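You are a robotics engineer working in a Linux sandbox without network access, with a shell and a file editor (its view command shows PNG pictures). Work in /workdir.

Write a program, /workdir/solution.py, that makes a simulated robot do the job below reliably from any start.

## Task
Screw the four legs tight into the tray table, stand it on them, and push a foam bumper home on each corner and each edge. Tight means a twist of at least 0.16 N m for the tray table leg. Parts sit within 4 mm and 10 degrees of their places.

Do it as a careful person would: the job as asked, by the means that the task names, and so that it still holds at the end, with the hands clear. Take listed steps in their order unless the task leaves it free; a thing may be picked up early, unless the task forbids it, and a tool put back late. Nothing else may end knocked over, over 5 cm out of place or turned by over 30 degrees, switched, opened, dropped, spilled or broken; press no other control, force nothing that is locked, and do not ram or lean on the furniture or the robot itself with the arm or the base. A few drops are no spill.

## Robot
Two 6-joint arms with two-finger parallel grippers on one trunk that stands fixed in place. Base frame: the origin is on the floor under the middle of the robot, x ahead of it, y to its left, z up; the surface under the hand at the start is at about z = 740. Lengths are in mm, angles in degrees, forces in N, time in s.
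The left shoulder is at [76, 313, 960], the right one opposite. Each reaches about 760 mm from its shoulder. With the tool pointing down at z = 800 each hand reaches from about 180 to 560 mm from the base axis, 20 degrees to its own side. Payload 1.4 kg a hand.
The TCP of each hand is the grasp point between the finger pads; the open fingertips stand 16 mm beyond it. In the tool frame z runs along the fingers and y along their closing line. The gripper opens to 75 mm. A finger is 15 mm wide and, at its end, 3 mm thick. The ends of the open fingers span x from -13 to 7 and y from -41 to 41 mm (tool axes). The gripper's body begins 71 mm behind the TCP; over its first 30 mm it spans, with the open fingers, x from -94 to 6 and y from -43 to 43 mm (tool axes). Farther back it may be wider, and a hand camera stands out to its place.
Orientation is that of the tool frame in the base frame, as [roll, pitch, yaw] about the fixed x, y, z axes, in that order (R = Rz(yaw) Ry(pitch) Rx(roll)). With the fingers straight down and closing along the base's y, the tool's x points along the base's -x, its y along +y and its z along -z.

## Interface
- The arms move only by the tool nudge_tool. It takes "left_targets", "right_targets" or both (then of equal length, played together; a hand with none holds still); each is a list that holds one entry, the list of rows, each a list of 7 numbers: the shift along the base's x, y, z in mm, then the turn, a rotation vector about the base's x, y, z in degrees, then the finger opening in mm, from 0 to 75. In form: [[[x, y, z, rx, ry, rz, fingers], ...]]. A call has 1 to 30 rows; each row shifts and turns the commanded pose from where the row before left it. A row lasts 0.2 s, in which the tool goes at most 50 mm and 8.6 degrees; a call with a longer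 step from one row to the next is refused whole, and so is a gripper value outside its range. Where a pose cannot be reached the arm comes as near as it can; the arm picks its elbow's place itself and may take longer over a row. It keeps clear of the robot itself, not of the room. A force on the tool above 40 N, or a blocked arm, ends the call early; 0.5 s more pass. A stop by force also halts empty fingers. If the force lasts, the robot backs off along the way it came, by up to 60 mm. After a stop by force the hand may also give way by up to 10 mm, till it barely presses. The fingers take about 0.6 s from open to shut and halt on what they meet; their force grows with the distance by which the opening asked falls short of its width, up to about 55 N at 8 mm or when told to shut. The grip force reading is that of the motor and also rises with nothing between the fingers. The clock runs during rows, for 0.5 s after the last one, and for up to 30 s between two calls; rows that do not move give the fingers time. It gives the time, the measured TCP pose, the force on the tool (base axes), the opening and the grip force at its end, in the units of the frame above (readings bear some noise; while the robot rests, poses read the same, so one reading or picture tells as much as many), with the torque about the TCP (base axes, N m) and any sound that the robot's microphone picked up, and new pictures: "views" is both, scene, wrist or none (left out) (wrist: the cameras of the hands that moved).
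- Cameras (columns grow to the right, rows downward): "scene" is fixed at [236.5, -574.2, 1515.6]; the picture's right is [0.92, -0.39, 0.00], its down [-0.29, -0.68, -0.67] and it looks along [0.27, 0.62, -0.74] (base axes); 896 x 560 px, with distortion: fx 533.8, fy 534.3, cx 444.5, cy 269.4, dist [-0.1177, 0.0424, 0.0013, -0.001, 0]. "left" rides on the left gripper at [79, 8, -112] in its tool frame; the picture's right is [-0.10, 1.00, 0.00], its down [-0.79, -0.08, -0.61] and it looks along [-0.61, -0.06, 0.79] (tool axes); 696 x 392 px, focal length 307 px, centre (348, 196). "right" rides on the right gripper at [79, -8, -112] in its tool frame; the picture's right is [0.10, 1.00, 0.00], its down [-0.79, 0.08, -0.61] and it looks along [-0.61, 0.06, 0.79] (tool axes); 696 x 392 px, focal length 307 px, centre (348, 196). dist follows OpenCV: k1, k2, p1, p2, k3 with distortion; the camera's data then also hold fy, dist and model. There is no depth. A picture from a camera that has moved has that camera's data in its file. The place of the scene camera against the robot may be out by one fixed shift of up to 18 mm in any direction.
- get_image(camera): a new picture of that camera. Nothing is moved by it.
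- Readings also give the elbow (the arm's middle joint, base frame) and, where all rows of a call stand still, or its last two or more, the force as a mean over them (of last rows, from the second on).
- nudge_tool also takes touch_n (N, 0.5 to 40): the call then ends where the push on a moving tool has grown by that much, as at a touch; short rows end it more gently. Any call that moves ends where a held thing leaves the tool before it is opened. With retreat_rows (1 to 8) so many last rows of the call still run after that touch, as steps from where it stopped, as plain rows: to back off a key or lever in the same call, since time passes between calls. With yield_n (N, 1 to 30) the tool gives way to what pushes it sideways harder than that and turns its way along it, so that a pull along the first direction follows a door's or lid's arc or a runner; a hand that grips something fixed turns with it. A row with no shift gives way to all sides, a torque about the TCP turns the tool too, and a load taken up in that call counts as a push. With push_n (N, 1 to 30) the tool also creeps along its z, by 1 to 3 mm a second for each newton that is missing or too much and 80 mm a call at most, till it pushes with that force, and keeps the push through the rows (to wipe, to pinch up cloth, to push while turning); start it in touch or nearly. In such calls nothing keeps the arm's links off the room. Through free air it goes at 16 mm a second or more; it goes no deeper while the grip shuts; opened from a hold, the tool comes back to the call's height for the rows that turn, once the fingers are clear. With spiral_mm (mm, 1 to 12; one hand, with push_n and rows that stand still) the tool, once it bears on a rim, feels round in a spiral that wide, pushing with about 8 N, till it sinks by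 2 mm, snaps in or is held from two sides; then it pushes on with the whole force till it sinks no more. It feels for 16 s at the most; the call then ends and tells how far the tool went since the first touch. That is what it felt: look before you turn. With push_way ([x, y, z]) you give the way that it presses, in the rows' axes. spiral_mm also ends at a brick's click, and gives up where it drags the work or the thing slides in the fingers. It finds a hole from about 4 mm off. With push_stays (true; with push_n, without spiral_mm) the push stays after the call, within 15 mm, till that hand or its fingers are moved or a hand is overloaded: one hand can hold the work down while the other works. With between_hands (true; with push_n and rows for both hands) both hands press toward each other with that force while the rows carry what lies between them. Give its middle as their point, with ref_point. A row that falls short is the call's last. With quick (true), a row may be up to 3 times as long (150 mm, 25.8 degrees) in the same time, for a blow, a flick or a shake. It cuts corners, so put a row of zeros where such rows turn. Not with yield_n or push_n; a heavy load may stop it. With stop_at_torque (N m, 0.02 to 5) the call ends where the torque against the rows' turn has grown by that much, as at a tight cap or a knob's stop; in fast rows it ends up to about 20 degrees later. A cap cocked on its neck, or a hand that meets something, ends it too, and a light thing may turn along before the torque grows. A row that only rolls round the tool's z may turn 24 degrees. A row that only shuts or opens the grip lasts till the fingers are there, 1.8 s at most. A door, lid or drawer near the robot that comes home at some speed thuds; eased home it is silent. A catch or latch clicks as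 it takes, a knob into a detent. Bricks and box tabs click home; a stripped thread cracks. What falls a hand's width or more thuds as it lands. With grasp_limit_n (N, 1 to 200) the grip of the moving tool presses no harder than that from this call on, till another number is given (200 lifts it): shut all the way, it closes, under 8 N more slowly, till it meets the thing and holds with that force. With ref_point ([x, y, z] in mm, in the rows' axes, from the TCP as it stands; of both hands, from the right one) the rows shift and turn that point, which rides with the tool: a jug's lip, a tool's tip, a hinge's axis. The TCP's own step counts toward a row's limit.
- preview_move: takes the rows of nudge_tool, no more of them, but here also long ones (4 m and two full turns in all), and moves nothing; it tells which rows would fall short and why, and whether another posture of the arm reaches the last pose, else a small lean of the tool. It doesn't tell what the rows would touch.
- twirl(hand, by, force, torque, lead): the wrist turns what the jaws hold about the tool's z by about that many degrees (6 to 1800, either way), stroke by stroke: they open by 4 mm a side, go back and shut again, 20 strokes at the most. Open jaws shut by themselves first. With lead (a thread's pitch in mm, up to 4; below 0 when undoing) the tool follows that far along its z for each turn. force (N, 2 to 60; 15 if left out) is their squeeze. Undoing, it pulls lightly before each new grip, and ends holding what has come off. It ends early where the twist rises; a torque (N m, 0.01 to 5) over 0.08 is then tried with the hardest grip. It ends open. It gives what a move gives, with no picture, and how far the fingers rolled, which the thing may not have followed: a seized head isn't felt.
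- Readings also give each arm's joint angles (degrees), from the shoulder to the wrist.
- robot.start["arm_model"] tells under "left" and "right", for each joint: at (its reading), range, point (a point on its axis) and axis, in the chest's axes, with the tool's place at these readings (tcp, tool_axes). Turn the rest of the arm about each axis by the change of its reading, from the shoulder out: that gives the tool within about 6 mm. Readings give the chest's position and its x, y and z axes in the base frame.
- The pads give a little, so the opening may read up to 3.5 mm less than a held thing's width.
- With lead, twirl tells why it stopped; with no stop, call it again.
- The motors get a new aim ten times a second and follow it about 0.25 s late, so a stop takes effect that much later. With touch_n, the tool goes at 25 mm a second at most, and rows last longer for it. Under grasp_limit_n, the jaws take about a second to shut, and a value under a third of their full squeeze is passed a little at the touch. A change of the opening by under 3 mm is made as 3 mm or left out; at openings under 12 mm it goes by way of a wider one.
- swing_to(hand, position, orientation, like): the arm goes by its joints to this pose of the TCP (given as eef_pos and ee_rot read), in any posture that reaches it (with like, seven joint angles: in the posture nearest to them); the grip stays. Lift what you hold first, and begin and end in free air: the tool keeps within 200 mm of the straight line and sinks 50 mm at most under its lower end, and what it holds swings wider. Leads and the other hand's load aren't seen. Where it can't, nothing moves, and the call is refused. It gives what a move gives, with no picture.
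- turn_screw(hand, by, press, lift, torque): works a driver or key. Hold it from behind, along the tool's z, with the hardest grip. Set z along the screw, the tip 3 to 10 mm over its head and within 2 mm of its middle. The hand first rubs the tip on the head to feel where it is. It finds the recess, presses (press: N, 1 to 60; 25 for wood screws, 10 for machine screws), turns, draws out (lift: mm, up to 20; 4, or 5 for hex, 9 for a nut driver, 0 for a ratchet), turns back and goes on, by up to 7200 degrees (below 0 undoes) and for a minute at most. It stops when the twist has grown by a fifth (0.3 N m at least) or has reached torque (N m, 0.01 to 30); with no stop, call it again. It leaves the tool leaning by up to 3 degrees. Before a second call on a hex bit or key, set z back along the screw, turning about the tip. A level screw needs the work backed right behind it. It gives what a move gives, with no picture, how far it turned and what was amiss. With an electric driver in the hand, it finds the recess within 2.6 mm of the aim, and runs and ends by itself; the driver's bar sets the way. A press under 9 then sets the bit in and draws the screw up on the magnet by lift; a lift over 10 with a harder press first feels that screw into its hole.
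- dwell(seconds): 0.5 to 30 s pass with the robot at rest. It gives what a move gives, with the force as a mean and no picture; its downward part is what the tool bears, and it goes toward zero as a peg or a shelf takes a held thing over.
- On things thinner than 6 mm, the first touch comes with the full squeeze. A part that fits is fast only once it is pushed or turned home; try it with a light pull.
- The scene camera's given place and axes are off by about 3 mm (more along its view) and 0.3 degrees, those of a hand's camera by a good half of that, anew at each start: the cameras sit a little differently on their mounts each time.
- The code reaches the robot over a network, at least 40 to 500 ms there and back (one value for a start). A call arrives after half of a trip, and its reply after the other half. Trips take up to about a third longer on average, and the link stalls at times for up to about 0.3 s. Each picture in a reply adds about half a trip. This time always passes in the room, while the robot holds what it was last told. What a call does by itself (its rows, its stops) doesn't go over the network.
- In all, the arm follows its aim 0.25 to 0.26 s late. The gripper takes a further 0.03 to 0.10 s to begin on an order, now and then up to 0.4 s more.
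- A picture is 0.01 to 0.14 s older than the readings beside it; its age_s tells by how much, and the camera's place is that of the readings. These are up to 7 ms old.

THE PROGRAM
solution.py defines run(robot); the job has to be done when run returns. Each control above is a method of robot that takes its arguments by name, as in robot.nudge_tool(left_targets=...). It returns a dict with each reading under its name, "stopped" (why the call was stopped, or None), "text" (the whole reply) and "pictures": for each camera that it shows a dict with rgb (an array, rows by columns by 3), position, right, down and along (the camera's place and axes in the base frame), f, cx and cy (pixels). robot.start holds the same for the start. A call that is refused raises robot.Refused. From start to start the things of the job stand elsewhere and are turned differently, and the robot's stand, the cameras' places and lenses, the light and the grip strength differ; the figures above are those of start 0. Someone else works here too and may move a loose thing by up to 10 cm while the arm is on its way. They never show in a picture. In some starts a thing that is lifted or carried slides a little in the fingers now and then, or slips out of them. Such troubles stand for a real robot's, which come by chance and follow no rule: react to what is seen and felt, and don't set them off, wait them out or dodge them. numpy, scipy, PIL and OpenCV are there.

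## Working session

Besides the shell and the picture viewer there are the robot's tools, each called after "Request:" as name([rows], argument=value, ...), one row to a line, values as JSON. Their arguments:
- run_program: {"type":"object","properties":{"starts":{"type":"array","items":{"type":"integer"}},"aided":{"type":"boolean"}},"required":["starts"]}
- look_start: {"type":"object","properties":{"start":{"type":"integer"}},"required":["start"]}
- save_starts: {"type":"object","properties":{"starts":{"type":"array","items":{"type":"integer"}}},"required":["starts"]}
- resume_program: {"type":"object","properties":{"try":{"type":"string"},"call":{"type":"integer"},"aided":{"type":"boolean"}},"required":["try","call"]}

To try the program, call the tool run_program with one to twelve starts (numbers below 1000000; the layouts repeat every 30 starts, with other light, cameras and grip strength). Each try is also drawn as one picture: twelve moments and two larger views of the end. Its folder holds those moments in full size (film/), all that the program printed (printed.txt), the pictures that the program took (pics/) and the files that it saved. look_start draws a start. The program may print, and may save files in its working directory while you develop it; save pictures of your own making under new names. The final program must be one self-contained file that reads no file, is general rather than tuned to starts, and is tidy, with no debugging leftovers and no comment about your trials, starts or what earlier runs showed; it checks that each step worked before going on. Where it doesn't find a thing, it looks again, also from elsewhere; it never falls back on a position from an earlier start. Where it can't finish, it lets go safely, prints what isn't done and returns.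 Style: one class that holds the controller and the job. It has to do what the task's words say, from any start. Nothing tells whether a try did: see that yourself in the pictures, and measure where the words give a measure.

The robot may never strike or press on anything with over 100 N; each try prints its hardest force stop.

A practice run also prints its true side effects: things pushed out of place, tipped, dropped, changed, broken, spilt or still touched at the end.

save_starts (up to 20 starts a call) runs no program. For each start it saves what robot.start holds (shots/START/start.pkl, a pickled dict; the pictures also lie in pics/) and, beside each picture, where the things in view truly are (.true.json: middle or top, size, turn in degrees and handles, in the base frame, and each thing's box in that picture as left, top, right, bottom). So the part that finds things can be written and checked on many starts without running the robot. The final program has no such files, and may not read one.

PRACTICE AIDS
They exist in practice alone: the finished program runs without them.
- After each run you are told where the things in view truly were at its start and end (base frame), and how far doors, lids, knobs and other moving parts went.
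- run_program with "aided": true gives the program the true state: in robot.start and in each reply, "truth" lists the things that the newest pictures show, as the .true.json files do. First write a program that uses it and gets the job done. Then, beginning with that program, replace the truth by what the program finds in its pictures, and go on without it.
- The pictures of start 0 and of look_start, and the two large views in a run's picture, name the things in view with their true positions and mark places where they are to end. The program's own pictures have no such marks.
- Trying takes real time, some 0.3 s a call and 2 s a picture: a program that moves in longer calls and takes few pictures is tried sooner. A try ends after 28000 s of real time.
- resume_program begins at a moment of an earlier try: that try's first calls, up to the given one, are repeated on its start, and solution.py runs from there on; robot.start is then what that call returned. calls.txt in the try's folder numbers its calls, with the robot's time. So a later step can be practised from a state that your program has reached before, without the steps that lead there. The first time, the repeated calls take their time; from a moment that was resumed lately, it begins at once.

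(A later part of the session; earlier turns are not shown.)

```bash
cd /workdir; cat src/g_legs.py
```

```text
    # -------------------------------------------------------------------------------------- legs

    def leg_grasps(self, name):
        """Grasps across a leg from all sides but below, in its frame, with their costs."""
        turns = spin(2, self.random.uniform(0, 360, 8000)) @ spin(1, self.random.uniform(0, 360, 8000))
        poses = self.place(name) @ turns
        turns = turns[(poses[:, 2, 2] < -0.3) & (np.abs(poses[:, 2, 1]) < 0.7)].repeat(8, 0)
        along = self.random.uniform(-52, 52, len(turns))
        grasps = shift(0, 0, along) @ turns
        depth = self.off_the_ground(name, grasps, GRASP_OPENING)
        behind = (LEG_HALF + along * np.sign(turns[:, 2, 2])) * np.abs(turns[:, 2, 2]) - depth
        costs = depth / 8 + 4 * (self.place(name) @ turns)[:, 2, 1] ** 2 + (along / 52) ** 4
        keep = (depth < 12) & (behind < 50)
        return (grasps @ shift(0, 0, -depth))[keep], costs[keep]

    def top_grasp(self, hand, name):
        """The best grasp from above on the foot of a standing leg, or None."""
        grasps = shift(0, 0, LEG_HALF - TOP_GRIP) @ pointing_down(np.arange(0, 360, 7.5))
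        costs = self.feasible(hand, (self.place(name) @ grasps)[:, None] @ WITHDRAWING, 0, LEG_OPENING, [name])
        return grasps[np.argmin(costs)] if np.isfinite(costs.min()) else None

    def stand_up(self, name, hand):
        """Stands a leg on its bored end near this hand, or lays it so that this can be done next."""
        grasps, costs = self.leg_grasps(name)
        turns = spin(2, np.arange(0, 360, 15))
        spots = self.resting_places(name, shift(0, 0, [LEG_HALF]), 28)
        distance = length((spots[:, :3, 3] - BASE[hand])[:, :2])
        spots, distance = (part[(distance > 260) & (distance < 480)] for part in (spots, distance))
        plan = self.plan_move(name, HANDS, grasps, costs + 3 * grasps[:, 2, 2] + 3, GRASP_OPENING,
                              (spots[:, None] @ turns).reshape(-1, 4, 4),
                              np.repeat(np.maximum(distance - 430, 0) / 30, len(turns)))
        if plan is None or plan.cost > 9:
            lying = self.resting_places(name, turns @ shift(0, 0, 15) @ spin(1, 90.9), 14)
            outward = (lying[:, :3, 3] - BASE["left"]) * [1, 1, 0]
            wishes = 3 * (1 + (unit(outward) * lying[:, :3, 2]).sum(1)) + np.abs(length(outward) - 430) / 60
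            rolled = (lying[:, None] @ turns).reshape(-1, 4, 4)
            plan = self.plan_move(name, HANDS, grasps, costs, GRASP_OPENING, rolled,
                                  wishes.repeat(len(turns))) or plan
        if plan is None:
            return False
        self.pick_up(plan.hand, name, plan.grasp, GRASP_OPENING, 30)
        self.set_down(plan.hand, plan.target, GRASP_OPENING)
        return True

    def stud(self, index):
        return carry(self.place("tray"), STUDS)[index]

    def over_stud(self, hand, index, height, rolls):
        """Tool poses that point down at a stud from this height, at these rolls about it."""
        stud = self.stud(index)
        return shift(*stud + height * Z) @ pointing_down(heading(stud - BASE[hand]) + rolls)

    def bore(self, name, index):
        """Where the bored end of a leg is, as seen from the foot of a stud."""
        return (self.place(name) @ shift(0, 0, -LEG_HALF))[:3, 3] - self.stud(index)

    def set_on_stud(self, hand, name, index):
        """Takes a standing leg by its foot and taps it down on a stud till it slips over."""
        def lowered_to(height):
            poses = self.holding(hand, shift(*self.stud(index)) @ shift(0, 0, LEG_HALF + np.asarray(height)))
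            turn = heading(self.stud(index) - BASE[hand]) + 70 - heading(-poses[..., :3, 0])
            return shift(*self.stud(index)) @ spin(2, turn) @ shift(*-self.stud(index)) @ poses

        self.pick_up(hand, name, self.top_grasp(hand, name), LEG_OPENING, 29)
        self.travel(hand, self.joints_for(hand, lowered_to(34)), hold=2)
        rings = [(0, 4), (1.4, 6), (2.7, 10)]
        for rings in (rings[:2], rings):
            self.check_hold(hand)
            correction, way = np.zeros(3), lowered_to([36, 36, 27, 18, 8.5])
            for spot in (radius * spin(2, 360 * i / count)[:3, 0] for radius, count in rings for i in range(count)):
                path = self.joints_for(hand, shift(*spot + correction) @ way)
                path[:, 4:], path[:2, 0] = self.arms[hand].aim[4:], path[:2, 0] + [-1.2, -0.6]
                self.drive({hand: path}, 0.22, 1, {hand: 0})
                miss = self.bore(name, index)
                if miss[2] < 12.5:
                    self.glide(hand, shift(0, 0, 1 - miss[2]) @ self.place(hand), 0.2, 1)
                    if self.bore(name, index)[2] < 10:
                        self.seat(name, index, shift(*STUDS[index] + (LEG_HALF + 5) * Z))
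                        self.things[name].turned = 0
                        return
                correction[:2] += 0.8 * np.clip(spot - miss, -6, 6)[:2]
            self.glide(hand, lowered_to(28), 0.3)
        raise RuntimeError(f"the {name} didn't find its stud")

    def seat(self, name, index, pose):
        """From now on a part has this pose on the tray."""
        self.put(name, self.place("tray") @ pose, np.zeros(6))
        thing = self.things[name]
        thing.pose, thing.parent, thing.seat = pose, "tray", index
        self.loosen(name, (0.3, 0.3, 1.5, 0.3, 0.3, 0.3))

    def twist_felt(self, hand):
        return self.reply[hand + "_ft_torque"][2]

    def screw_in(self, hand, name):
        """Turns a leg down its stud, the last of it in small steps, till it bears well over the twist asked."""
        leg = self.things[name]

        def turning(first, last, height=-1.5):
            return self.over_stud(hand, leg.seat, 2 * LEG_HALF - TOP_GRIP + 2 + height,
                                  np.linspace(first, last, int(abs(last - first) / 8) + 2)[1:])

        rolls = np.arange(110, -111, -5.0)
        rolls = rolls[slack(self.joints_for(hand, self.over_stud(hand, leg.seat, 110, rolls))) > 2]
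        if len(rolls) < 18:
            raise RuntimeError(f"the {name} is out of reach")
        self.park(OTHER[hand])
        roll = wrapped(heading(-self.place(hand)[:3, 0]) - heading(self.stud(leg.seat) - BASE[hand]))
        self.clasp(hand, name, 29, 28)
        twist = 0
        for step in range(90):
            if roll - rolls[-1] < 12:
                self.glide(hand, turning(roll, rolls[0], 1), 2.2, 1, fingers=(LEG_OPENING, 0))
                roll = rolls[0]
                if abs(self.arms[hand].width - 28) > 4:
                    self.things[name].lost = leg.turned < 300
                    raise RuntimeError(f"the {hand} hand lost the {name}")
            turn = min(max(THREAD - 35 - leg.turned, 5 if twist > 0.12 else 11), roll - rolls[-1])
            leg = self.things[name]
            leg.turned, roll = leg.turned + turn, roll - turn
            self.exert({hand: (turning(roll + turn, roll), np.zeros(3))}, 2 if turn > 12 else 0.7)
            twist = self.twist_felt(hand)
            if twist > 0.33 and turn < 12:
                self.seat(name, leg.seat, shift(*STUDS[leg.seat] + (LEG_HALF + 0.3) * Z))
                self.done.add(name)
                break
            if twist > 0.2 and turn >= 12:
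                leg.turned = max(leg.turned, THREAD)
        self.release(hand, LEG_OPENING)
        self.loosen("tray", (3, 3, 0, 0, 0, 1.5))

    def reachable_studs(self, motion=np.eye(4)):
        """For each stud its nearer hand, and how far beyond that hand's reach it lies."""
        studs = carry(motion @ self.place("tray"), STUDS)
        distances = np.array([length((studs - BASE[hand])[..., :2]) for hand in HANDS])
        return distances.argmin(0), np.maximum(distances.min(0) - 462, 0)

    def next_leg_step(self):
        """Does whatever brings the legs nearer to being tight on their studs."""
        nearer, beyond = self.reachable_studs()
        for name in LEGS:
            index = self.things[name].seat
            if index is not None and name not in self.done:
                hand = HANDS[nearer[index]]
                self.reach(hand, name, self.top_grasp(hand, name), LEG_OPENING)
                return self.screw_in(hand, name)
        taken = [self.things[name].seat for name in LEGS]
        loose = [name for name in LEGS if self.things[name].seat is None]
        studs = sorted((index for index in range(4) if index not in taken and beyond[index] == 0),
                       key=lambda index: (-nearer[index], -self.stud(index)[0]))
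        if not studs:
            return self.shift_tray()
        for index in studs:
            hand = HANDS[nearer[index]]
            for name in loose:
                if self.place(name)[2, 2] > 0.97 and self.top_grasp(hand, name) is not None:
                    self.set_on_stud(hand, name, index)
                    return self.screw_in(hand, name)
        slab = placed_spheres(self.place("tray"), SHAPES["tray"].spheres)
        loose.sort(key=lambda name: self.place(name)[0, 3] / 3 + between(self.spheres_of([name]), slab))
        for name in loose:
            self.confirm(name)
            if self.stand_up(name, HANDS[nearer[studs[0]]]):
                return None
        raise RuntimeError("no loose leg is within reach")

    # ------------------------------------------------------------------------ moving the whole tray

    def table_parts(self):
        return ["tray"] + self.riders("tray")

    def plan_both_hands(self, parts, ways, costs, motions, opening):
        """The best ways, one for each hand, on which the hands hold two parts of the table and keep apart."""
        options = []
        for hand, name in zip(HANDS, parts):
            others = [part for part in self.table_parts() if part != name or name == "tray"]
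            totals = self.feasible(hand, ways[hand], costs[hand], opening, [name], 3, carried=(others, motions))
            best = np.argsort(totals)[:min(24, np.isfinite(totals).sum())]
            if not len(best):
                return None
            spheres = self.spheres_at(hand, self.joints_for(hand, ways[hand][best]), opening)
            options.append((best, totals[best], spheres[..., 2 * len(FINGER_SPHERES):, :]))
        (left, left_costs, left_spheres), (right, right_costs, right_spheres) = options
        gaps = between(left_spheres[:, None], right_spheres[None]).min(-1)
        totals = np.where(gaps > 12, left_costs[:, None] + right_costs + 40 / np.maximum(gaps, 1), np.inf)
        i, j = np.unravel_index(np.argmin(totals), totals.shape)
        if not np.isfinite(totals[i, j]):
            return None
        return SimpleNamespace(parts=parts, motions=motions, opening=opening, cost=totals[i, j],
                               ways={"left": ways["left"][left[i]], "right": ways["right"][right[j]]})

    def take_table(self, plan, width, squeeze):
        """Each hand grips its part; the first two poses of its way lead in to the grasp."""
        grasps = {hand: inverse(self.place(name)) @ plan.ways[hand][1] for hand, name in zip(HANDS, plan.parts)}
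        for hand, name in zip(HANDS, plan.parts):
            self.reach(hand, name, grasps[hand], plan.opening, inverse(plan.ways[hand][1]) @ plan.ways[hand][0])
            self.clasp(hand, name, width, squeeze)

    def shift_tray(self):
        """Slides the tray by two of its legs to where the free studs are in reach and it lies across."""
        tray, board = self.place("tray"), self.place("board")
        taken = [self.things[name].seat for name in LEGS]
        skew = wrapped(90 - heading(tray[:3, 0]), 180)
        turns = np.r_[skew * np.array([0, 0.33, 0.67, 1]), skew - 180 * np.sign(skew)]
        x, y, turn = grid(np.arange(max(board[0, 3] - 130, 330), 440, 15), board[1, 3] + np.arange(-120, 121, 15), turns)
        share = np.linspace(0, 1, 7)
        motions = (shift(np.outer(x - tray[0, 3], share), np.outer(y - tray[1, 3], share), 0) @ shift(*tray[:3, 3])
                   @ spin(2, np.outer(turn, share)) @ shift(*-tray[:3, 3]))
        free = [index for index in range(4) if index not in taken]
        beyond = self.reachable_studs(shift(8, 0, 0) @ motions[:, -1])[1][:, free]
        rim = np.concatenate([block(np.linspace(-153, 153, 14), (-103, 103), [6]),
                              block((-153, 153), np.linspace(-103, 103, 10), [6])])
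        rim = placed_spheres(motions[:, 1:] @ tray, np.c_[rim, np.full(len(rim), 12)])
        gaps = self.gap_from([name for name in self.things if name not in self.table_parts()], rim).min(-1)
        costs = ((beyond > 0).sum(1) * 3 + beyond.sum(1) / 20 + np.abs(wrapped(turn - skew, 180)) / 8
                 + np.maximum(12 - gaps, 0) / 4 + length(np.c_[x - tray[0, 3], y - tray[1, 3]]) / 100)
        mounted = [name for name in LEGS if name in self.done]
        pairs = sorted(((a, b) for a in mounted for b in mounted if a != b),
                       key=lambda pair: self.place(pair[1])[1, 3] - self.place(pair[0])[1, 3])[:3]
        order = np.argsort(costs)
        for goal in np.r_[order[:4], order[4:200:10]]:
            steps = np.concatenate([motions[goal, :1], motions[goal], motions[goal, -1:]])
            for legs in pairs:
                ways, leanings = {}, {}
                for hand, name in zip(HANDS, legs):
                    yaw, lean = grid(np.arange(0, 360, 15), np.arange(-30, 51, 10))
                    grasps = self.place(name) @ shift(0, 0, LEG_HALF - TOP_GRIP) @ pointing_down(yaw, lean)
                    ways[hand], leanings[hand] = steps @ grasps[:, None], np.abs(lean) / 25
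                    ways[hand][:, [0, -1]] = ways[hand][:, [0, -1]] @ WITHDRAWING[1]
                plan = self.plan_both_hands(legs, ways, leanings, steps, LEG_OPENING)
                if plan:
                    return self.drag(plan)
        raise RuntimeError("the tray can't be slid into reach")

    def drag(self, plan):
        """Slides the tray along by two legs, pulling as hard as its friction asks."""
        self.take_table(plan, 29, 10)
        motions = plan.motions[1:-1]
        tray, starts = self.place("tray"), np.array([self.place(hand)[:3, 3] for hand in HANDS])
        corners = carry(motions @ tray, block((-120, 120), (-85, 85), [0]))
        rubbing = unit(np.diff(corners, axis=0)) * TRAY_FRICTION / 4
        grips = carry(motions[1:], starts)
        span, middle = grips[:, 0] - grips[:, 1], grips.mean(1, keepdims=True)
        couple = np.cross(np.cross(corners[1:] - middle, rubbing).sum(1) * Z, span) / length(span)[:, None] ** 2
        self.exert({hand: (motions[1:] @ self.place(hand), rubbing.sum(1) / 2 + SIDE[hand] * couple)
                    for hand in HANDS}, 0.3, 2)
        self.relax(*HANDS)
        ends = np.array([self.place(hand)[:3, 3] for hand in HANDS])
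        turn = spin(2, heading(ends[0] - ends[1]) - heading(starts[0] - starts[1]))
        self.things["tray"].pose = shift(*ends.mean(0)[:2], 0) @ turn @ shift(*-starts.mean(0)[:2], 0) @ tray
        self.loosen("tray", (5, 5, 0, 0, 0, 2.5))
        for hand in HANDS:
            self.release(hand, LEG_OPENING + 10)
        self.confirm("tray")
```

```bash
cd /workdir; cat src/h_turn.py; cat dev/harness.py; cat dev/m_t1.py dev/m_t2.py dev/m_legs.py dev/sim.py dev/simx.py dev/ov.py
```

```text
    # ---------------------------------------------------------------------- turning the table over

    def across(self):
        """The tray's pose, turned by half a turn if need be so that its x axis points to the left."""
        return self.place("tray") @ spin(2, 0 if self.place("tray")[1, 0] > 0 else 180)

    def holders(self):
        return [hand for hand in HANDS if self.arms[hand].held]

    def carry_table(self, motions, shares):
        """The hands that hold the table take it through these motions, bearing these shares of its weight."""
        hands = self.holders()
        weights = np.multiply.outer(shares, Z) * TABLE_WEIGHT / len(hands)
        middle = np.mean([self.place(hand)[:3, 3] for hand in hands], 0)
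        levers = motions[:, :3, :3] @ (carry(self.place("tray"), TABLE_CENTRE)[0] - middle)
        self.exert({hand: (motions @ self.place(hand), weights, np.cross(levers, weights) / 1000)
                    for hand in hands}, 0.4, 2)
        for hand in hands:
            self.show("carry", hand)
            L("   miss", self.arms[hand].aim - self.arms[hand].joints, self.arms[hand].load, self.truth_near(middle, "top"))

    def watch_table(self, spread, frame=None):
        """Looks at the table, which is being held and may have moved by this much."""
        self.loosen("tray", spread, frame)
        if min(self.arms[hand].width for hand in self.holders()) < 4:
            raise RuntimeError("the table slipped out of the fingers")
        supports = [self.absorb(view) for view in self.pictures(*self.holders())]
        L("   table", self.place("tray")[:3, 3], np.arccos(self.place("tray")[2, 2]) / RAD, self.errs(["tray"]), self.lowest("tray"))
        return any(self.is_seen("tray", support) for support in supports)

    def plan_tipping(self):
        """The hands lift the table by its far legs and turn with it, then let the legs pivot in the pads."""
        table, board = self.across(), self.place("board")
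        outward, best = -table[:3, 1], None
        legs = [max(LEGS, key=lambda name: self.place(name)[:3, 3] @ (outward + SIDE[hand] * table[:3, 0]))
                for hand in HANDS]
        for rigid, spare in zip(*grid((65, 55), (10, 35, 60))):
            angles = np.r_[0, np.linspace(0, rigid, 6), np.linspace(rigid, ON_EDGE, 6), ON_EDGE]
            poses = rolling(table, -angles)
            feet = carry(inverse(board) @ poses[-1], block((-117, 117), [81], [137]))[:, 0].min()
            slide = (spare - BOARD_HALF[0] - feet) * np.minimum(angles / rigid, 1)
            lifts = np.r_[0, 0, 8, 16, 16, 16, 16, np.zeros(7)]
            motions = shift(*np.outer(outward, slide) + np.outer(Z, lifts)) @ poses @ inverse(table)
            first, last = grid(np.arange(-20, 41, 5), np.arange(0, 61, 5))
            leans = first[:, None] + np.minimum(angles, rigid)
            leans += (last - leans[:, -1])[:, None] * np.maximum(angles - rigid, 0) / (ON_EDGE - rigid)
            ways = {}
            for hand, name in zip(HANDS, legs):
                hinges = (motions @ self.place(name) @ shift(0, 0, LEG_HALF - 45))[:, :3, 3]
                ways[hand] = shift(*hinges.T) @ pointing_down(heading(outward), leans)
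                ways[hand][:, [0, -1]] = ways[hand][:, [0, -1]] @ WITHDRAWING[1]
            costs = (first - last + 60) / 60 + (65 - rigid) / 20 + 8 / spare
            plan = self.plan_both_hands(legs, ways, dict.fromkeys(HANDS, costs), motions, LEG_OPENING)
            if plan and (best is None or plan.cost < best.cost):
                best = plan
        return best

    def tilt(self):
        return np.arccos(np.clip(self.place("tray")[2, 2], -1, 1)) / RAD

    def tip_onto_edge(self, plan):
        """Tips the table toward the robot till it rests on a long edge and two feet."""
        self.take_table(plan, 29, 200)
        self.attach("tray", "left")
        self.carry_table(plan.motions[1:7], [0.5, 1, 1, 1, 1, 1])
        self.watch_table((3, 1, 3, 1, 4, 1), self.place("left"))
        self.carry_table(shift(0, 0, [-3 - self.lowest("tray")[1]]), [0])
        self.attach("tray", None)
        self.send({hand: self.finger_row(hand, 0) for hand in HANDS}, grasp_limit_n=16)
        for share in (0.45, 0.65, 1, 1):
            self.touches_ground("tray")
            table, tilt = self.across(), self.tilt()
            shares = np.linspace(0, share, 5)[1:]
            poses = rolling(table, -shares * (ON_EDGE - tilt))
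            along, edge = table[:3, 0], carry(table, TABLE_SECTION)[3]
            weight = np.cross(carry(poses, TABLE_CENTRE)[:, 0] - edge, Z) @ along * TABLE_WEIGHT / 2
            moves = {}
            for hand in HANDS:
                now = self.place(hand)
                hinges = carry(poses @ inverse(table), now[None, :3, 3])[:, 0]
                turn = difference(plan.ways[hand][-2], now)[3:] @ along * np.r_[0, 0, 0, along]
                radial = np.cross(np.cross(along, hinges - edge), along)
                forces = (np.cross(along, radial) * ((weight - PIVOT_FRICTION) / length(radial) ** 2)[:, None]
                          - 2 * unit(radial))
                tools = np.array([moved(shift(*hinge - now[:3, 3]) @ now, turn * part)
                                  for hinge, part in zip(hinges, shares)])
                moves[hand] = tools, forces, along * PIVOT_FRICTION / 1000
            self.exert(moves, 0.3, 2)
            for hand in HANDS:
                self.show("tip", hand)
                L("   miss", difference(moves[hand][0][-1], self.place(hand)), self.truth_near(edge, "top"))
            self.things["tray"].pose = poses[-1] @ inverse(table) @ self.place("tray")
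            is_seen = self.watch_table((2, 4, 2, 4, 0.5, 1), poses[-1] @ shift(0, 115, 0))
            if is_seen and self.tilt() > ON_EDGE - 3:
                break
        self.relax(*HANDS)
        for hand in HANDS:
            self.release(hand, LEG_OPENING + 10)
        self.loosen("tray", (3, 3, 0, 0, 0, 1))
        self.confirm("tray")

    def plan_standing(self):
        """One hand pinches the slab's top edge, carries the table to its place and rolls it onto its feet."""
        table, board = self.across(), self.place("board")
        table = table @ spin(2, 0 if table[2, 1] < 0 else 180)
        angles = np.r_[np.full(4, self.tilt()), 115, 125, 135, 145, 152, 160, 180, 180]
        shares, lifts = np.r_[0, 0, 0, 0.25, 0.5, 0.75, 0.95, np.ones(5)], np.r_[0, 0, 40, 45, 45, 35, 15, np.zeros(5)]
        poses = shift(0, 0, lifts) @ rolling(table, self.tilt() - angles)
        spot, angle, roll = grid((-25, 0, 25), np.arange(-50, 51, 10), (90, -90))
        pinches = shift(spot, 14 - TRAY_HALF[1], 0) @ spin(2, angle - 90) @ spin(1, -90) @ spin(2, roll)
        x, y, turn = grid(board[0, 3] + np.arange(-75, 76, 25), board[1, 3] + np.arange(-90, 91, 30),
                          np.arange(-90, 91, 15))
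        wishes = np.hypot(x - 400, y) / 100 + np.abs(turn) / 90
        parts, best = self.table_parts(), None
        spheres = self.spheres_of(parts)[::2]
        for count, i in enumerate(np.argsort(wishes)):
            if best and wishes[i] + 2 > best.cost:
                break
            turned = poses.copy()
            turned[:, :3, :3] = (spin(2, turn[i] * shares) @ poses)[:, :3, :3]
            path = carry(spin(2, turn[i]), poses[:, :3, 3] - poses[-1, :3, 3])[:, :2] + [x[i], y[i]]
            turned[:, :2, 3] = poses[0, :2, 3] + np.outer(shares, path[7] - poses[0, :2, 3])
            turned[7:, :2, 3] = path[7:]
            motions = turned @ inverse(table)
            feet = carry(inverse(board) @ turned[-1], STUDS)[:, :2]
            if ((np.abs(feet) > BOARD_HALF - 25).any()
                    or self.clearance(placed_spheres(motions[2:], spheres), parts, floor=False).min() < 8):
                continue
            ways = motions @ (table @ pinches)[:, None]
            ways[:, -2:, :3, :3] = ways[:, -3:-2, :3, :3]
            ways[:, [0, -1]] = ways[:, [0, -1]] @ WITHDRAWING[1]
            for hand in HANDS:
                costs = self.feasible(hand, ways, wishes[i] + np.abs(spot) / 25 + (angle / 50) ** 2,
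                                      GRASP_OPENING, parts, 3, 10, (parts, motions))
                if costs.min() < (best.cost if best else np.inf):
                    best = SimpleNamespace(hand=hand, way=ways[np.argmin(costs)], poses=motions @ self.place("tray"),
                                           cost=costs.min())
        return best

    def tip_onto_feet(self, plan):
        hand = plan.hand
        self.reach(hand, "tray", inverse(plan.poses[0]) @ plan.way[1], GRASP_OPENING)
        self.clasp(hand, "tray", 12)
        self.attach("tray", hand)
        for steps, shares in (([1, 2], [0.5, 1]), ([3, 4], [1, 1]), ([5, 6], [1, 1]), ([7, 8, 9], [0.5, 0.2, 0.3])):
            self.carry_table(plan.poses[steps] @ inverse(self.place("tray")), shares)
            self.watch_table((2, 0.5, 2, 1, 2, 1), self.place(hand))
        self.attach("tray", None)
        self.touches_ground("tray")
        table = self.place("tray")
        table = table @ spin(2, 0 if table[2, 1] < 0 else 180)
        motions = rolling(table, (self.tilt() - 180) * np.linspace(0.25, 1, 4)) @ inverse(table)
        tools = np.tile(self.place(hand), (4, 1, 1))
        tools[:, :3, 3] = (motions @ tools)[:, :3, 3] + np.outer([1, 0.6, 0.2, 0], 8 * Z)
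        self.exert({hand: (tools, np.outer([1, 1, 1, 0], 3 * Z))}, 0.3, 2, fingers=(38, None))
        self.things["tray"].pose = motions[-1] @ self.place("tray")
        self.loosen("tray", (5, 5, 3, 2, 2, 3))
        self.stands_upright("tray")
        self.release(hand, GRASP_OPENING + 5)
        self.confirm("tray")


# ---- development harness
import pickle as _pickle, time as _time, traceback as _tb, signal as _signal, base64 as _b64, zlib as _zlib
np.set_printoptions(precision=1, suppress=True, linewidth=200)
_LOG = open('log.txt', 'w')
def L(*a):
    print(f'[{_REC.n} {_REC.t:.0f}]', *a, file=_LOG, flush=True)
class _Rec:
    def __init__(s, robot, n=0):
        s.r = robot; s.n = n; s.t = 0; s.Refused = robot.Refused; s.start = robot.start; s.calls = []; s.truth = None; s.t0 = _time.time()
    def __getattr__(s, name):
        def call(**k):
            if s.n > MAX_CALLS or _time.time() - s.t0 > MAX_WALL: raise SystemExit('too long')
            try: d = getattr(s.r, name)(**k)
            except s.Refused as e:
                L('REFUSED', name, e); raise
            s.n += 1; s.t = d.get('time', s.t)
            if d.get('pictures'): s.truth = d.get('truth')
            e = {a: b for a, b in d.items() if a != 'pictures'}; e['n'] = s.n; e['call'] = (name, k)
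            e['pictures'] = {c: {a: b for a, b in p.items() if a != 'rgb'} for c, p in d.get('pictures', {}).items()}
            s.calls.append(e)
            if d.get('stopped'): L('STOPPED', d['stopped'])
            for line in d.get('text', '').split('\n'):
                if any(w in line.lower() for w in ('sound', 'heard', 'click', 'thud', 'crack')): L('SOUND', line)
            return d
        return call
def _state(a):
    return dict(cov=a.cov, arms={h: dict(vars(x)) for h, x in a.arms.items()}, things={n: dict(vars(x)) for n, x in a.things.items()},
                extra={k: v for k, v in vars(a).items() if k not in ('cov', 'arms', 'things', 'robot', 'views', 'reply', 'trace', 'marks')})
def _load(a, st):
    a.cov = st['cov']; a.arms = {h: SimpleNamespace(**x) for h, x in st['arms'].items()}
    a.things = {n: SimpleNamespace(**x) for n, x in st['things'].items()}; a.done = set(); vars(a).update(st['extra'])
def _short(n): return n[0] + n[1] + n[-1]
_NAMES = {'tray': 'tray table top', 'leg': 'tray table leg', 'corner bumper': 'corner bumper', 'long bumper': 'long edge bumper', 'short bumper': 'short edge bumper'}
def _centre(kind, M):
    return carry(M, np.array([{'tray': (0, 0, 8), 'leg': (0, 0, 0), 'corner bumper': (12.9, 12.9, 0)}.get(kind, (0, 4, 0))], float))[0]
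class Dev(Assembler):
    def __init__(s, robot):
        super().__init__(robot); s.trace = []; s.marks = {}
    def errs(s, names=None):
        out = {}
        if not _REC.truth: return out
        for n in names or s.things:
            k = s.things[n].kind; T = [t for t in _REC.truth if t['name'] == _NAMES.get(k)]
            if T:
                B = [t for t in _REC.truth if 'board' in t['name']]; c = _centre(k, s.place(n))
                if B: b = s.place('board'); c = carry(inverse(b), c[None])[0] + [*B[0]['centre'][:2], 746]
                t = min(T, key=lambda t: length(c - t['centre'])); out[_short(n)] = (c - t['centre'], t['yaw'], t['tilt'])
        return out
    def absorb(s, view):
        H = s.place(view.hand); sup = super().absorb(view); d = difference(s.place(view.hand), H)
        L('  look', view.hand, 'innov', round(length(d[:3]), 1), round(length(d[3:]), 2), ' '.join(f'{_short(n)}:{x.pixels:.0f}/{x.share:.2f}/{x.worst:.2f}' + '!' * s.things[n].lost for n, x in sup.items() if x.pixels > 30 and (x.worst < .6 or s.things[n].parent in HANDS)),
          *[f'{k}{e}' for k, e in s.errs([n for n in sup if s.things[n].parent in HANDS] or ['board']).items()])
        st = _state(s); st.pop('cov'); s.trace.append((_REC.n, view.hand, _pickle.dumps(st)))
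        return sup
    def search(s, name, views, *a, **k):
        r = super().search(name, views, *a, **k)
        L('  search', name, r, *([s.place(name)[:3, 3], s.place(name)[:3, 2].round(1), heading(s.place(name)[:3, 0]).round(0)] if r else [])); return r
    def note(s, name, score, ev, sup):
        L('    cand', name, round(float(score), 2), round(ev), s.place(name)[:3, 3], s.place(name)[:3, 2], s.place(name)[:3, 1], ' '.join(f'{x.pixels:.0f}/{x.share:.2f}' for x in sup))
    def settle(s, hand, *a, **k):
        n = _REC.n; r = super().settle(hand, *a, **k); L('  settle', hand, round(r, 2), 'calls', _REC.n - n); return r
    def grip(s, hand, opening, **k):
        r = super().grip(hand, opening, **k); L('  grip', hand, round(opening, 1), '->', r, s.reply[hand + '_finger_force']); return r
    def plan_move(s, name, *a, **k):
        r = super().plan_move(name, *a, **k)
        L('  plan', name, *([r.hand, round(r.cost, 1), 'slant', round(np.arccos(-r.grasp[2, 2]) / RAD), 'at', r.grasp[:3, 3], 'to', r.target[:3, 3], r.target[:3, 2]] if r else [None])); return r
    def twist_felt(s, hand):
        r = super().twist_felt(hand); L('  twist', r, 'lag', s.arms[hand].lag, s.truth_near(s.place(hand)[:3, 3])); return r
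    def bore(s, name, index):
        r = super().bore(name, index); L('  bore', r, s.truth_near(s.place(name)[:3, 3])); return r
    def truth_near(s, p, word='leg'):
        T = [t for t in getattr(s, 'reply', {}).get('truth') or [] if isinstance(t, dict) and word in t['name']]
        return min([(t['centre'], t['yaw'], t['tilt']) for t in T], key=lambda t: length(p - t[0])) if T else ''
    def mark(s, tag):
        L('MARK', tag); s.marks[_REC.n] = _pickle.dumps(_state(s))
    def show(s, tag, hand):
        d = s.reply; arm = s.arms[hand]
        L(tag, hand, 'p', s.place(hand)[:3, 3], 'q', arm.joints, 'lag', arm.lag, 'F', d[hand + '_ft_force'], d[hand + '_ft_torque'], 'w', arm.width)
def _traced(name):
    def method(s, *a, **k):
        s.mark(name + ' ' + ' '.join(str(x) for x in a if isinstance(x, (str, int)))); t = _time.process_time()
        try: return getattr(Assembler, name)(s, *a, **k)
        except RuntimeError as e:
            L('FAILED', name, e); raise
    setattr(Dev, name, method)
for _n in ('find','stand_up','set_on_stud','screw_in','tighten','shift_tray','drag','pick_up','set_down','turn_over','tip_onto_edge','tip_onto_feet','rake','fit_bumper','push_home','spin_table','recover'):
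    if hasattr(Assembler, _n): _traced(_n)
MAX_CALLS, MAX_WALL, RESUME = 4000, 3600, None
def run(robot):
    global _REC
    def stop(*a): raise SystemExit('watchdog')
    try: _signal.signal(_signal.SIGVTALRM, stop); _signal.setitimer(_signal.ITIMER_VIRTUAL, 2400, 5)
    except Exception: pass
    _REC = _Rec(robot, RESUME[0] if RESUME else 0)
    if RESUME:
        a = Dev.__new__(Dev); a.robot = _REC; a.views = []; a.trace = []; a.marks = {}; _load(a, _pickle.loads(_zlib.decompress(_b64.b64decode(RESUME[1]))))
    else: a = Dev(_REC)
    try: main(a)
    except BaseException:
        L(_tb.format_exc()); print(_tb.format_exc()[-700:])
    a.mark('end')
    _pickle.dump(dict(calls=_REC.calls, trace=a.trace, marks=a.marks, start={k: v for k, v in robot.start.items()}), open('trace.pkl', 'wb'))
    print('calls', _REC.n, 'time', _REC.t, 'cpu', round(_time.process_time()), 'wall', round(_time.time() - _REC.t0))
def main(a):
    p=a.plan_tipping()
    if p is None: raise SystemExit('no plan')
    L('plan',p.cost,[(np.arcsin(p.ways[h][[1,6,-1],0,2])/RAD).round() for h in HANDS],(p.motions[-1]@a.place('tray'))[:3,3])
    a.tip_onto_edge(p)
def main(a):
    p=a.plan_standing()
    if p is None: raise SystemExit('no plan')
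    L('plan',p.hand,p.cost,(inverse(a.place('tray'))@p.way[1])[:3,2:].T,p.poses[-1][:3,3],heading(p.poses[-1][:3,0]))
    L(a.joints_for(p.hand,p.way))
    a.tip_onto_feet(p)
def main(a):
    if not a.things: a.survey(); a.mark('surveyed')
    for i in range(22):
        if a.done>=set(LEGS): break
        a.next_leg_step()
    L('tray',a.place('tray')[:3,3],heading(a.place('tray')[:3,0]),a.done)
"""sim.py MAIN state...   (state: start number of /tmp/sv, or run:call) kinematic dry run without pictures"""
exec(open('/workdir/dev/lib.py').read())
VERB='-v' in sys.argv
import collections
class Fake:
    class Refused(Exception): pass
    def __init__(s,a): s.a=a
    def __getattr__(s,name):
        def call(**k):
            _REC.n+=1;_REC.t+=.6;d=collections.defaultdict(lambda:[0,0,0]);d['stopped']=None;d['text']=''
            if _REC.n>3000: raise SystemExit('too many calls')
            for h in HANDS:
                arm=s.a.arms[h];d[h+'_joint angles']=to_readings(h,arm.aim);d[h+'_grip_width']=max(arm.opening,s.a.fake_width.get(h,0) if arm.opening<1 else 0)
                for r in k.get(h+'_targets',[[]])[0]: assert max(length(np.array(r[:3]))/50,length(np.array(r[3:6]))/8.6)<=(3 if k.get('quick') else 1),r
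            _REC.t+=.2*max(len(k.get(h+'_targets',[[]])[0]) for h in HANDS)
            return d
        return call
class Sim(Dev):
    def look(s,hand):
        s.pics+=1;_REC.n+=1;_REC.t+=1.1
        return {n:SimpleNamespace(pixels=300,share=1,worst=1) for n in s.things}
    def pictures(s,*hands):
        s.pics+=len(hands);_REC.n+=1;_REC.t+=1.1;return list(hands)
    def absorb(s,view): return {n:SimpleNamespace(pixels=300,share=1,worst=1) for n in s.things}
    def survey(s): pass
    def clasp(s,hand,name,width,*a,**k):
        s.fake_width[hand]=width-1;return super().clasp(hand,name,width,*a,**k)
    def learn_friction(s,*a): pass
def sim_state(x):
    a=Sim.__new__(Sim);a.views=[];a.trace=[];a.marks={}
    if ':' in x: r,n=x.split(':');_load(a,pickle.loads(run_of(r)['marks'][int(n)]))
    else: _load(a,pickle.load(open(f'/workdir/dev/sv/sv{x}.pkl','rb')))
    a.robot=Fake(a);a.pics=0;a.fake_width={h:x.width for h,x in a.arms.items() if x.held}
    for arm in a.arms.values(): arm.size=(392,696);arm.focal=307;arm.centre=np.array([347.5,195.5])
    return a
_REC=SimpleNamespace(n=0,t=0,truth=None)
if os.path.exists('/workdir/dev/simx.py'): exec(open('/workdir/dev/simx.py').read())
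if __name__=='__main__' and sys.argv[0].endswith('sim.py'):
    exec(open(f'/workdir/dev/{sys.argv[1]}.py').read())
    for x in [x for x in sys.argv[2:] if x!='-v']:
        a=sim_state(x);_REC.n=_REC.t=0;t=time.time()
        try: main(a)
        except BaseException: print(_tb.format_exc()[-900:])
        print('==',x,'calls',_REC.n,'pics',a.pics,'t',round(_REC.t),'cpu',round(time.time()-t),flush=True)
def _tw(s,hand): return 0.4*(s.things[s.arms[hand].held].turned>1440)
Sim.twist_felt=_tw
"""ov.py RUN n1 n2 ... [s=scale] [c=x0,y0,x1,y1] [k=columns]"""
exec(open('/workdir/dev/lib.py').read())
r=sys.argv[1];d=with_pics(r,run_of(r));opt=dict(x.split('=') for x in sys.argv[2:] if '=' in x);ims=[];sc=int(opt.get('s',1))
for n in [int(x) for x in sys.argv[2:] if '=' not in x]:
    for m,h,st in d['trace']:
        if m!=n: continue
        st=pickle.loads(st);st['cov']=None;a=Dev.__new__(Dev);_load(a,st);p=[c for c in d['calls'] if c['n']==n][0]['pictures'][h];p['rgb']=rgb_of(p)
        im=overlay(a,a.view_of(h,p),p['rgb'],sc) if 'raw' not in opt else cv2.resize(p['rgb'][...,::-1],None,fx=sc,fy=sc,interpolation=cv2.INTER_CUBIC)
        if 'c' in opt: x0,y0,x1,y1=[int(v)*sc for v in opt['c'].split(',')];im=im[y0:y1,x0:x1].copy()
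        cv2.putText(im,f'{n}{h[0]}',(5,20),0,.7,(255,255,255),2);ims.append(im)
k=int(opt.get('k',2));ims+=[0*ims[0]]*(-len(ims)%k)
cv2.imwrite('pics/o.png',np.vstack([np.hstack(ims[i:i+k]) for i in range(0,len(ims),k)]))
```

```bash
cd /workdir; cat src/d_estimate.py
```

```text
class Assembler:
    """The estimate of the scene, the control of the arms, and the job."""

    def __init__(self, robot):
        self.robot = robot
        self.arms, self.things, self.views, self.done = {}, {}, [], set()
        self.random = np.random.default_rng(0)
        self.cov = np.diag(np.tile(ERROR_SPREAD, 2) ** 2)
        for i, hand in enumerate(HANDS):
            start, picture = robot.start, robot.start["pictures"][hand]
            grip, camera = read_pose(start, hand), shift(*picture["position"])
            camera[:3, :3] = Rotation.from_matrix(np.transpose(
                [picture["right"], picture["down"], picture["along"]])).as_matrix()
            joints = from_readings(hand, start[hand + "_joint angles"])
            self.arms[hand] = SimpleNamespace(
                errors=ERROR_MEAN.copy(), block=slice(36 * i, 36 * i + 36),
                lens=inverse(grip) @ camera, reference=board_colour(picture["rgb"]),
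                size=picture["rgb"].shape[:2], focal=picture["f"],
                centre=np.array([picture["cx"], picture["cy"]]) - 0.5, joints=joints, lag=np.zeros(6),
                command=joints, aim=joints, load=np.zeros(6), way=np.zeros(6), bias=np.zeros(6),
                friction=FRICTION.copy(), opening=75.0, width=start[hand + "_grip_width"],
                held=None, placed=None)

    # ------------------------------------------------------------------------------- the estimate

    def joint_error(self, hand, joints, lag):
        errors = self.arms[hand].errors
        return (errors[ZERO] + errors[DRIFT] + errors[SAG] * own_weight(chain(hand, joints))
                + errors[PLAY] * np.clip(lag / (0.8 * FRICTION), -1, 1) - FLEX * lag)

    def footing(self, hand):
        return shift(*BASE[hand]) @ motion(self.arms[hand].errors[FOOT]) @ shift(*-BASE[hand])

    def frames(self, hand, joints, lag=0.0):
        """Where the links truly are at these readings."""
        return self.footing(hand) @ chain(hand, joints + self.joint_error(hand, joints, lag))

    def joints_for(self, hand, poses, lag=0.0):
        """The readings at which the tool truly has these poses."""
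        true = solve(hand, inverse(self.footing(hand)) @ poses)
        return true - self.joint_error(hand, true - self.arms[hand].errors[ZERO], lag)

    def arm_now(self, hand):
        arm = self.arms[hand]
        if arm.placed is None:
            frames = self.frames(hand, arm.joints, arm.lag)
            axes = joint_axes(frames)
            screws = np.c_[np.cross(frames[:6, :3, 3], axes) * RAD, axes].T
            arm.placed = frames, np.hstack([
                screws, screws * own_weight(chain(hand, arm.joints)),
                screws * np.clip(arm.lag / (0.8 * FRICTION), -1, 1), screws,
                adjoint(shift(*BASE[hand])), np.zeros((6, 6))])
        return arm.placed

    def place(self, name):
        """The pose of a hand or a thing in the base frame."""
        if name is None:
            return np.eye(4)
        if name in HANDS:
            return self.arm_now(name)[0][6]
        return self.place(self.things[name].parent) @ self.things[name].pose

    def twist(self, name):
        """How a hand or a thing moves with each number of the filter's state."""
        if name in self.things:
            matrix = self.twist(self.things[name].parent)
            matrix[:, self.things[name].block] += adjoint(self.place(name))
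            return matrix
        matrix = np.zeros((6, len(self.cov)))
        if name in HANDS:
            matrix[:, self.arms[name].block] = self.arm_now(name)[1]
        return matrix

    def camera(self, hand):
        arm = self.arms[hand]
        return self.place(hand) @ arm.lens @ motion(arm.errors[MOUNT])

    def set_joints(self, hand, joints, lag):
        """Takes new readings; the further the arm has moved, the less of its drift is known."""
        arm = self.arms[hand]
        kept = np.exp(-np.abs(joints - arm.joints).max() / 30 - 0.02)
        index = np.arange(len(self.cov))[arm.block][DRIFT]
        self.cov[index] *= kept
        self.cov[:, index] *= kept
        self.cov[index, index] += (1 - kept ** 2) * ERROR_SPREAD[DRIFT] ** 2
        arm.errors[DRIFT] *= kept
        arm.joints, arm.lag, arm.placed = joints, lag, None

    def correct(self, step):
        for arm in self.arms.values():
            arm.errors, arm.placed = arm.errors + step[arm.block], None
        for thing in self.things.values():
            thing.pose = thing.pose @ motion(step[thing.block])

    def observe(self, rows, residuals, spread):
        """A measurement that is linear in the filter's state."""
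        noise = np.diag(np.broadcast_to(spread, len(rows)) ** 2)
        gain = self.cov @ rows.T @ np.linalg.inv(rows @ self.cov @ rows.T + noise)
        self.cov = self.cov - gain @ rows @ self.cov
        self.correct(gain @ residuals)

    def snapshot(self):
        return (self.cov.copy(), {hand: arm.errors.copy() for hand, arm in self.arms.items()},
                {name: SimpleNamespace(**vars(thing)) for name, thing in self.things.items()})

    def restore(self, snapshot):
        self.cov = snapshot[0].copy()
        for hand, arm in self.arms.items():
            arm.errors, arm.placed = snapshot[1][hand].copy(), None
        self.things = {name: SimpleNamespace(**vars(thing)) for name, thing in snapshot[2].items()}

    def put(self, name, pose, spread):
        """Takes a thing to be at this pose, whatever was believed before."""
        if name not in self.things:
            size = len(self.cov)
            self.cov = np.pad(self.cov, (0, 6))
            self.things[name] = SimpleNamespace(kind=name.rstrip(" 1234"), block=slice(size, size + 6))
        thing = self.things[name]
        thing.pose, thing.parent, thing.seat, thing.lost = pose, None, None, False
        self.cov[thing.block] = self.cov[:, thing.block] = 0
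        self.loosen(name, spread)

    def loosen(self, name, spread, frame=None):
        """Allows for a thing having moved: along and about the axes of a frame or of the base."""
        pose, index = self.place(name), self.things[name].block
        mixing = adjoint(inverse(pose) @ (shift(*pose[:3, 3]) if frame is None else frame)) * spread
        self.cov[index, index] += mixing @ mixing.T

    def attach(self, name, parent):
        """From now on the thing moves with this hand or thing, or stays where it is."""
        thing, pose = self.things[name], self.place(name)
        change = np.eye(len(self.cov))
        change[thing.block] += adjoint(inverse(pose)) @ (self.twist(thing.parent) - self.twist(parent))
        self.cov = change @ self.cov @ change.T
        thing.pose, thing.parent = inverse(self.place(parent)) @ pose, parent

    def constrain(self, name, parent, frame, twist, spread):
        """The thing lies by this twist, in the frame's axes, from where it is believed to be."""
        known = np.isfinite(spread)
        rows = adjoint(inverse(frame)) @ (self.twist(name) - self.twist(parent))
        self.observe(rows[known], np.asarray(twist)[known], np.asarray(spread)[known])

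    def ground(self, points, but=None):
        """The height of the desk, the board or the flat tray under each point."""
        local = carry(inverse(self.place("board")), points)
        level = np.where((np.abs(local[..., :2]) < BOARD_HALF).all(-1), BOARD_TOP, DESK)
        if "tray" in self.things and but != "tray" and abs(self.place("tray")[2, 2]) > 0.99:
            local, top = carry(inverse(self.place("tray")), points), self.place("tray")[2, 3] + TRAY_HALF[2]
            level = np.where((np.abs(local[..., :2]) < TRAY_HALF[:2] - 2).all(-1)
                             & (points[..., 2] > top - 8), top, level)
        return level

    def lowest(self, name):
        """The point of a thing, with what is fixed to it, that is nearest to the ground; its height."""
        points = np.concatenate([carry(self.place(part), SHAPES[self.things[part].kind].samples[:, 0])
                                 for part in [name] + self.riders(name)])
        heights = points[:, 2] - self.ground(points, name)
        return points[np.argmin(heights)], heights.min()

    def touches_ground(self, name, spread=0.4):
        point, height = self.lowest(name)
        if abs(height) < 12:
            self.constrain(name, None, shift(*point), -height * np.r_[Z, 0, 0, 0],
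                           [np.inf, np.inf, spread, np.inf, np.inf, np.inf])

    def stands_upright(self, name):
        """The thing rests on the ground with its z axis upward or downward."""
        pose = self.place(name)
        self.constrain(name, None, shift(*pose[:3, 3]),
                       np.r_[0, 0, 0, aligning(pose[:3, 2] * np.sign(pose[2, 2]), Z)],
                       [np.inf, np.inf, np.inf, 0.15, 0.15, np.inf])
        self.touches_ground(name, 0.25)

    # ------------------------------------------------------------------------------------ seeing

    def view_of(self, hand, picture):
        arm = self.arms[hand]
        rgb = picture["rgb"].astype(np.float32)
        colours = classify(rgb, arm.reference)
        colours[gripper_mask(hand, arm.width, colours.shape)] = HIDDEN
        shades = np.dstack([rgb[..., 0] - rgb[..., 1], rgb[..., 2] - rgb[..., 1], 0.35 * rgb[..., 1]])
        return SimpleNamespace(hand=hand, joints=arm.joints, lag=arm.lag, colours=colours,
                               shades=shades, light=rgb[..., 1].copy(), focal=arm.focal, centre=arm.centre,
                               spheres=self.spheres_now(OTHER[hand]))

    def cast(self, view, pixels):
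        """What each pixel should show: the thing's name, the colour and the depth."""
        camera = self.camera(view.hand)
        directions = rays(view, camera, pixels)
        depths = np.full(len(pixels), np.inf)
        names, colours = np.full(len(pixels), "", object), np.full(len(pixels), PLAIN)
        for name, thing in self.things.items():
            eye = inverse(self.place(name)) @ camera
            local = rays(view, eye, pixels)
            for piece in SHAPES[thing.kind].pieces:
                if piece.planes is not None and self.is_known(name):
                    depth = entry_depth(piece, eye[:3, 3], local)
                    nearer = depth < depths
                    depths[nearer], names[nearer], colours[nearer] = depth[nearer], name, piece.colour
        offsets = view.spheres[:, :3] - camera[:3, 3]
        along = unit(directions) @ offsets.T
        covered = ((length(offsets) ** 2 - along ** 2 < (view.spheres[:, 3] + 6) ** 2) & (along > 0)
                   & (along < (depths * length(directions))[:, None])).any(1)
        names[covered], colours[covered] = "", HIDDEN
        return names, colours, depths

    def outlines(self, view, names):
        """The parts of the things' outlines that nothing hides and that stand out in colour."""
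        camera = self.camera(view.hand)
        whole = {name: silhouette(view, camera, SHAPES[self.things[name].kind], self.place(name))
                 for name in names}
        probes = [project(view, camera, carry(self.place(name), points))[:, None]
                  + normals[:, None] * np.array([[-1.5], [1.5], [4.0]])
                  for name, (points, normals, _, _) in whole.items()]
        if not probes:
            return {}
        shown, colours, _ = (found.reshape(-1, 3) for found in
                             self.cast(view, np.concatenate(probes).reshape(-1, 2)))
        outlines, first = {}, 0
        for name, parts in whole.items():
            rows, colour = slice(first, first + len(parts[0])), parts[2]
            first = rows.stop
            keep = ((shown[rows, 0] == name) & (colours[rows, 0] == colour)
                    & BORDERS[colour[:, None], colours[rows, 1:]].all(1))
            if keep.sum() > 2:
                outlines[name] = [part[keep] for part in (*parts, colours[rows, 1])]
        return outlines

    def fit(self, view, names):
        """Updates the filter with these things' outlines; tells how well each was borne out."""
        arm, total, widest = self.arms[view.hand], np.zeros(len(self.cov)), np.inf
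        for share in (1, 0.6, 0.35, 0.2, 0.1, 0, 0):
            if share and widest < 3.5:
                continue
            if widest > 5:
                outlines = self.outlines(view, names)
            camera, camera_twist = self.camera(view.hand), self.twist(view.hand)
            camera_twist[:, arm.block][:, MOUNT] = adjoint(camera)
            information, pull = np.zeros_like(self.cov), np.zeros_like(total)
            support, widest = {}, 0
            for name, (points, normals, colours, spans, beyond) in outlines.items():
                world = carry(self.place(name), points)
                pixels, depth = project(view, camera, world), (world - camera[:3, 3]) @ camera[:3, 2]
                slope = np.c_[view.focal * normals, -((pixels - view.centre) * normals).sum(1)]
                slope = slope @ camera[:3, :3].T / np.maximum(depth, 10)[:, None]
                rows = np.c_[slope, np.cross(world, slope) * RAD]
                relative = self.twist(name) - camera_twist
                spread = np.sqrt(np.abs((rows @ (relative @ self.cov @ relative.T) * rows).sum(1)))
                reach = 2.6 + share * np.minimum(2.5 * spread, 36)
                distance, found = find_edges(view, pixels, normals, colours, beyond, reach)
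                weights = (found * spans / (1 + spans.sum() / 400) / 12
                           / (0.12 + ((reach - 2.6) / 3) ** 2) / (1 + (3.5 * distance / reach) ** 2))
                weights *= 0.03 if name == "leaflet" and len(names) > 1 else 1
                information += relative.T @ (rows.T * weights @ rows) @ relative
                pull += relative.T @ (rows.T @ (weights * distance))
                support[name] = agreement(normals, spans, found & (np.abs(distance) < 1.6))
                widest = max(widest, reach.max())
            system = np.eye(len(total)) + self.cov @ information
            step = np.linalg.solve(system, self.cov @ (pull + information @ total)) - total
            self.correct(step)
            total += step
        self.cov = np.linalg.solve(system, self.cov)
        self.cov = (self.cov + self.cov.T) / 2
        return support

    def revisit(self, views, names):
        """Fits things in earlier views."""
        now = {hand: (arm.joints, arm.lag) for hand, arm in self.arms.items()}
        supports = []
        for view in views:
            self.set_joints(view.hand, view.joints, view.lag)
            supports.append(self.fit(view, names))
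        for hand in HANDS:
            self.set_joints(hand, *now[hand])
        return supports

    def unexplained(self, view):
        """The view with what known things account for blanked, its camera, and their depths."""
        arm, (rows, columns) = self.arms[view.hand], view.colours.shape
        now = arm.joints, arm.lag
        arm.joints, arm.lag, arm.placed = view.joints, view.lag, None
        pixels = np.stack(grid(np.arange(1.5, rows, 4), np.arange(1.5, columns, 4))[::-1], -1)
        names, expected, depths = (found.reshape(-1, columns // 4) for found in self.cast(view, pixels))
        camera = self.camera(view.hand)
        (arm.joints, arm.lag), arm.placed = now, None

        def covering(mask):
            return ndimage.binary_dilation(mask).repeat(4, 0).repeat(4, 1)[:rows, :columns]

        colours = view.colours.copy()
        if self.is_known("tray") and self.is_known("leaflet"):
            colours[(colours == WOOD) & ~covering((names == "tray") | (names == "leaflet"))] = LEG_WOOD
        for colour in (FOAM, LEG_WOOD, DARK):
            colours[covering(expected == colour) & (colours == colour)] = HIDDEN
        if not self.is_known("leaflet"):
            colours[covering(names == "tray")] = PLAIN
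        colours[covering(expected == HIDDEN)] = HIDDEN
        colours[covering(names == "leaflet") & (colours == FOAM)] = PLAIN
        depths = np.where(names == "board", 9999, np.minimum(depths, 9999)).astype(np.float32)
        return SimpleNamespace(colours=colours, depths=depths, camera=camera, light=view.light,
                               focal=view.focal, centre=view.centre)

    def is_known(self, name):
        thing = self.things.get(name)
        return bool(thing) and not thing.lost and (thing.parent != "tray" or self.is_known("tray"))

    def levels(self):
        """The heights on which a loose thing may lie."""
        if self.is_known("tray"):
            return [BOARD_TOP, self.place("tray")[2, 3] + TRAY_HALF[2]]
        return [BOARD_TOP]

    def search(self, name, views, rests=None):
        """Looks for a thing among what the views show and no known thing accounts for."""
        kind = SHAPES[name.rstrip(" 1234")]
        if name in self.things:
            self.things[name].lost = True
        blanked = [self.unexplained(view) for view in views]
        yaws = {"board": [0], "leaflet": [-30, -15, 0, 15, 30]}.get(name, np.arange(0, 360, 15))
        starts = []
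        for level in self.levels():
            for rest in kind.rests if rests is None else rests:
                height = level + rest[2, 3]
                spots = seeds(blanked, kind, height)
                if level > BOARD_TOP:
                    local = carry(inverse(self.place("tray")), spots)
                    spots = spots[(np.abs(local[:, :2]) < TRAY_HALF[:2]).all(1)]
                turns = spin(2, [0] if name.startswith("leg") and abs(rest[2, 2]) > 0.9 else yaws)
                starts.append((shift(*spots.T)[:, None] @ turns @ shift(0, 0, -rest[2, 3]) @ rest)
                              .reshape(-1, 4, 4))
        spread = np.array([min(kind.spacing / 2, 10)] * 2 + [0, 0, 0, 2 if name == "board" else 6])
        if kind.spacing < 20:
            spread[2:5] = (2.5, 4, 4) if name.startswith("leg") else (1, 1, 1)
        starts = np.concatenate(starts)
        if not len(starts):
            return False
        before, best, most = self.snapshot(), None, -np.inf
        for pose, score in zip(*best_matches(blanked, kind, starts, spread, self.random)):
            if score < (0.4 if kind.spacing < 30 else 0.1):
                continue
            if name.startswith(("long", "short")):
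                pose = slot_turned_right(blanked, pose, kind.solids[0].half[0])
            self.put(name, pose, spread + [1, 1, 0.4, 0.15, 0.15, 0] if name != "board" else (15, 20, 0, 0, 0, 2))
            if name.startswith("leg") and abs(pose[2, 2]) > 0.9:
                self.stands_upright(name)
            elif name.startswith("leg"):
                self.loosen(name, (0, 0, 8, 0, 0, 0), pose)
            nearest = [views[i] for i in np.argsort([-match([view], kind, pose)[0] for view in blanked])]
            self.revisit(nearest[:3], [name])
            if name in PARTS:
                self.touches_ground(name)
            supports = [support[name] for support in self.revisit(nearest, [name]) if name in support]
            evidence = sum(found.pixels * (found.share + found.worst - 0.8) for found in supports)
            self.note(name, score, evidence, supports)
            if evidence > most:
                best, most = self.snapshot(), evidence
            self.restore(before)
        if most > 40:
            self.restore(best)
        return most > 40

    def note(self, *a):
        pass

    def absorb(self, view):
        """Brings the estimate up to date with a new view, allowing for things that have moved."""
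        self.views = self.views[-9:] + [view]
        names = [name for name in self.things if self.is_known(name)]
        before = self.snapshot()
        support = self.fit(view, names)
        doubtful = [name for name, found in support.items()
                    if name != "board" and found.pixels > 40
                    and (found.share < 0.15 if name == "leaflet" else found.worst < 0.45)]
        failed = []
        for _ in range(2 if doubtful else 0):
            self.restore(before)
            for name in set(doubtful) - set(failed):
                free = self.things[name].seat is None
                self.loosen(name, (7, 7, 2, 2, 2, 5) if free else (2, 2, 2, 1, 1, 1))
            second = self.fit(view, [name for name in names if name not in failed])
            support.update(second)
            if failed:
                break
            failed = [name for name in doubtful if name not in second or second[name].worst < 0.55]
            if not failed:
                break
        for name in set(doubtful) - set(failed):
            if name in PARTS and self.things[name].parent is None:
                self.touches_ground(name)
        for name in failed:
            thing = self.things[name]
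            if thing.parent is None and support[name].pixels > 80 and support[name].share < 0.5:
                thing.lost = True
        return support
```

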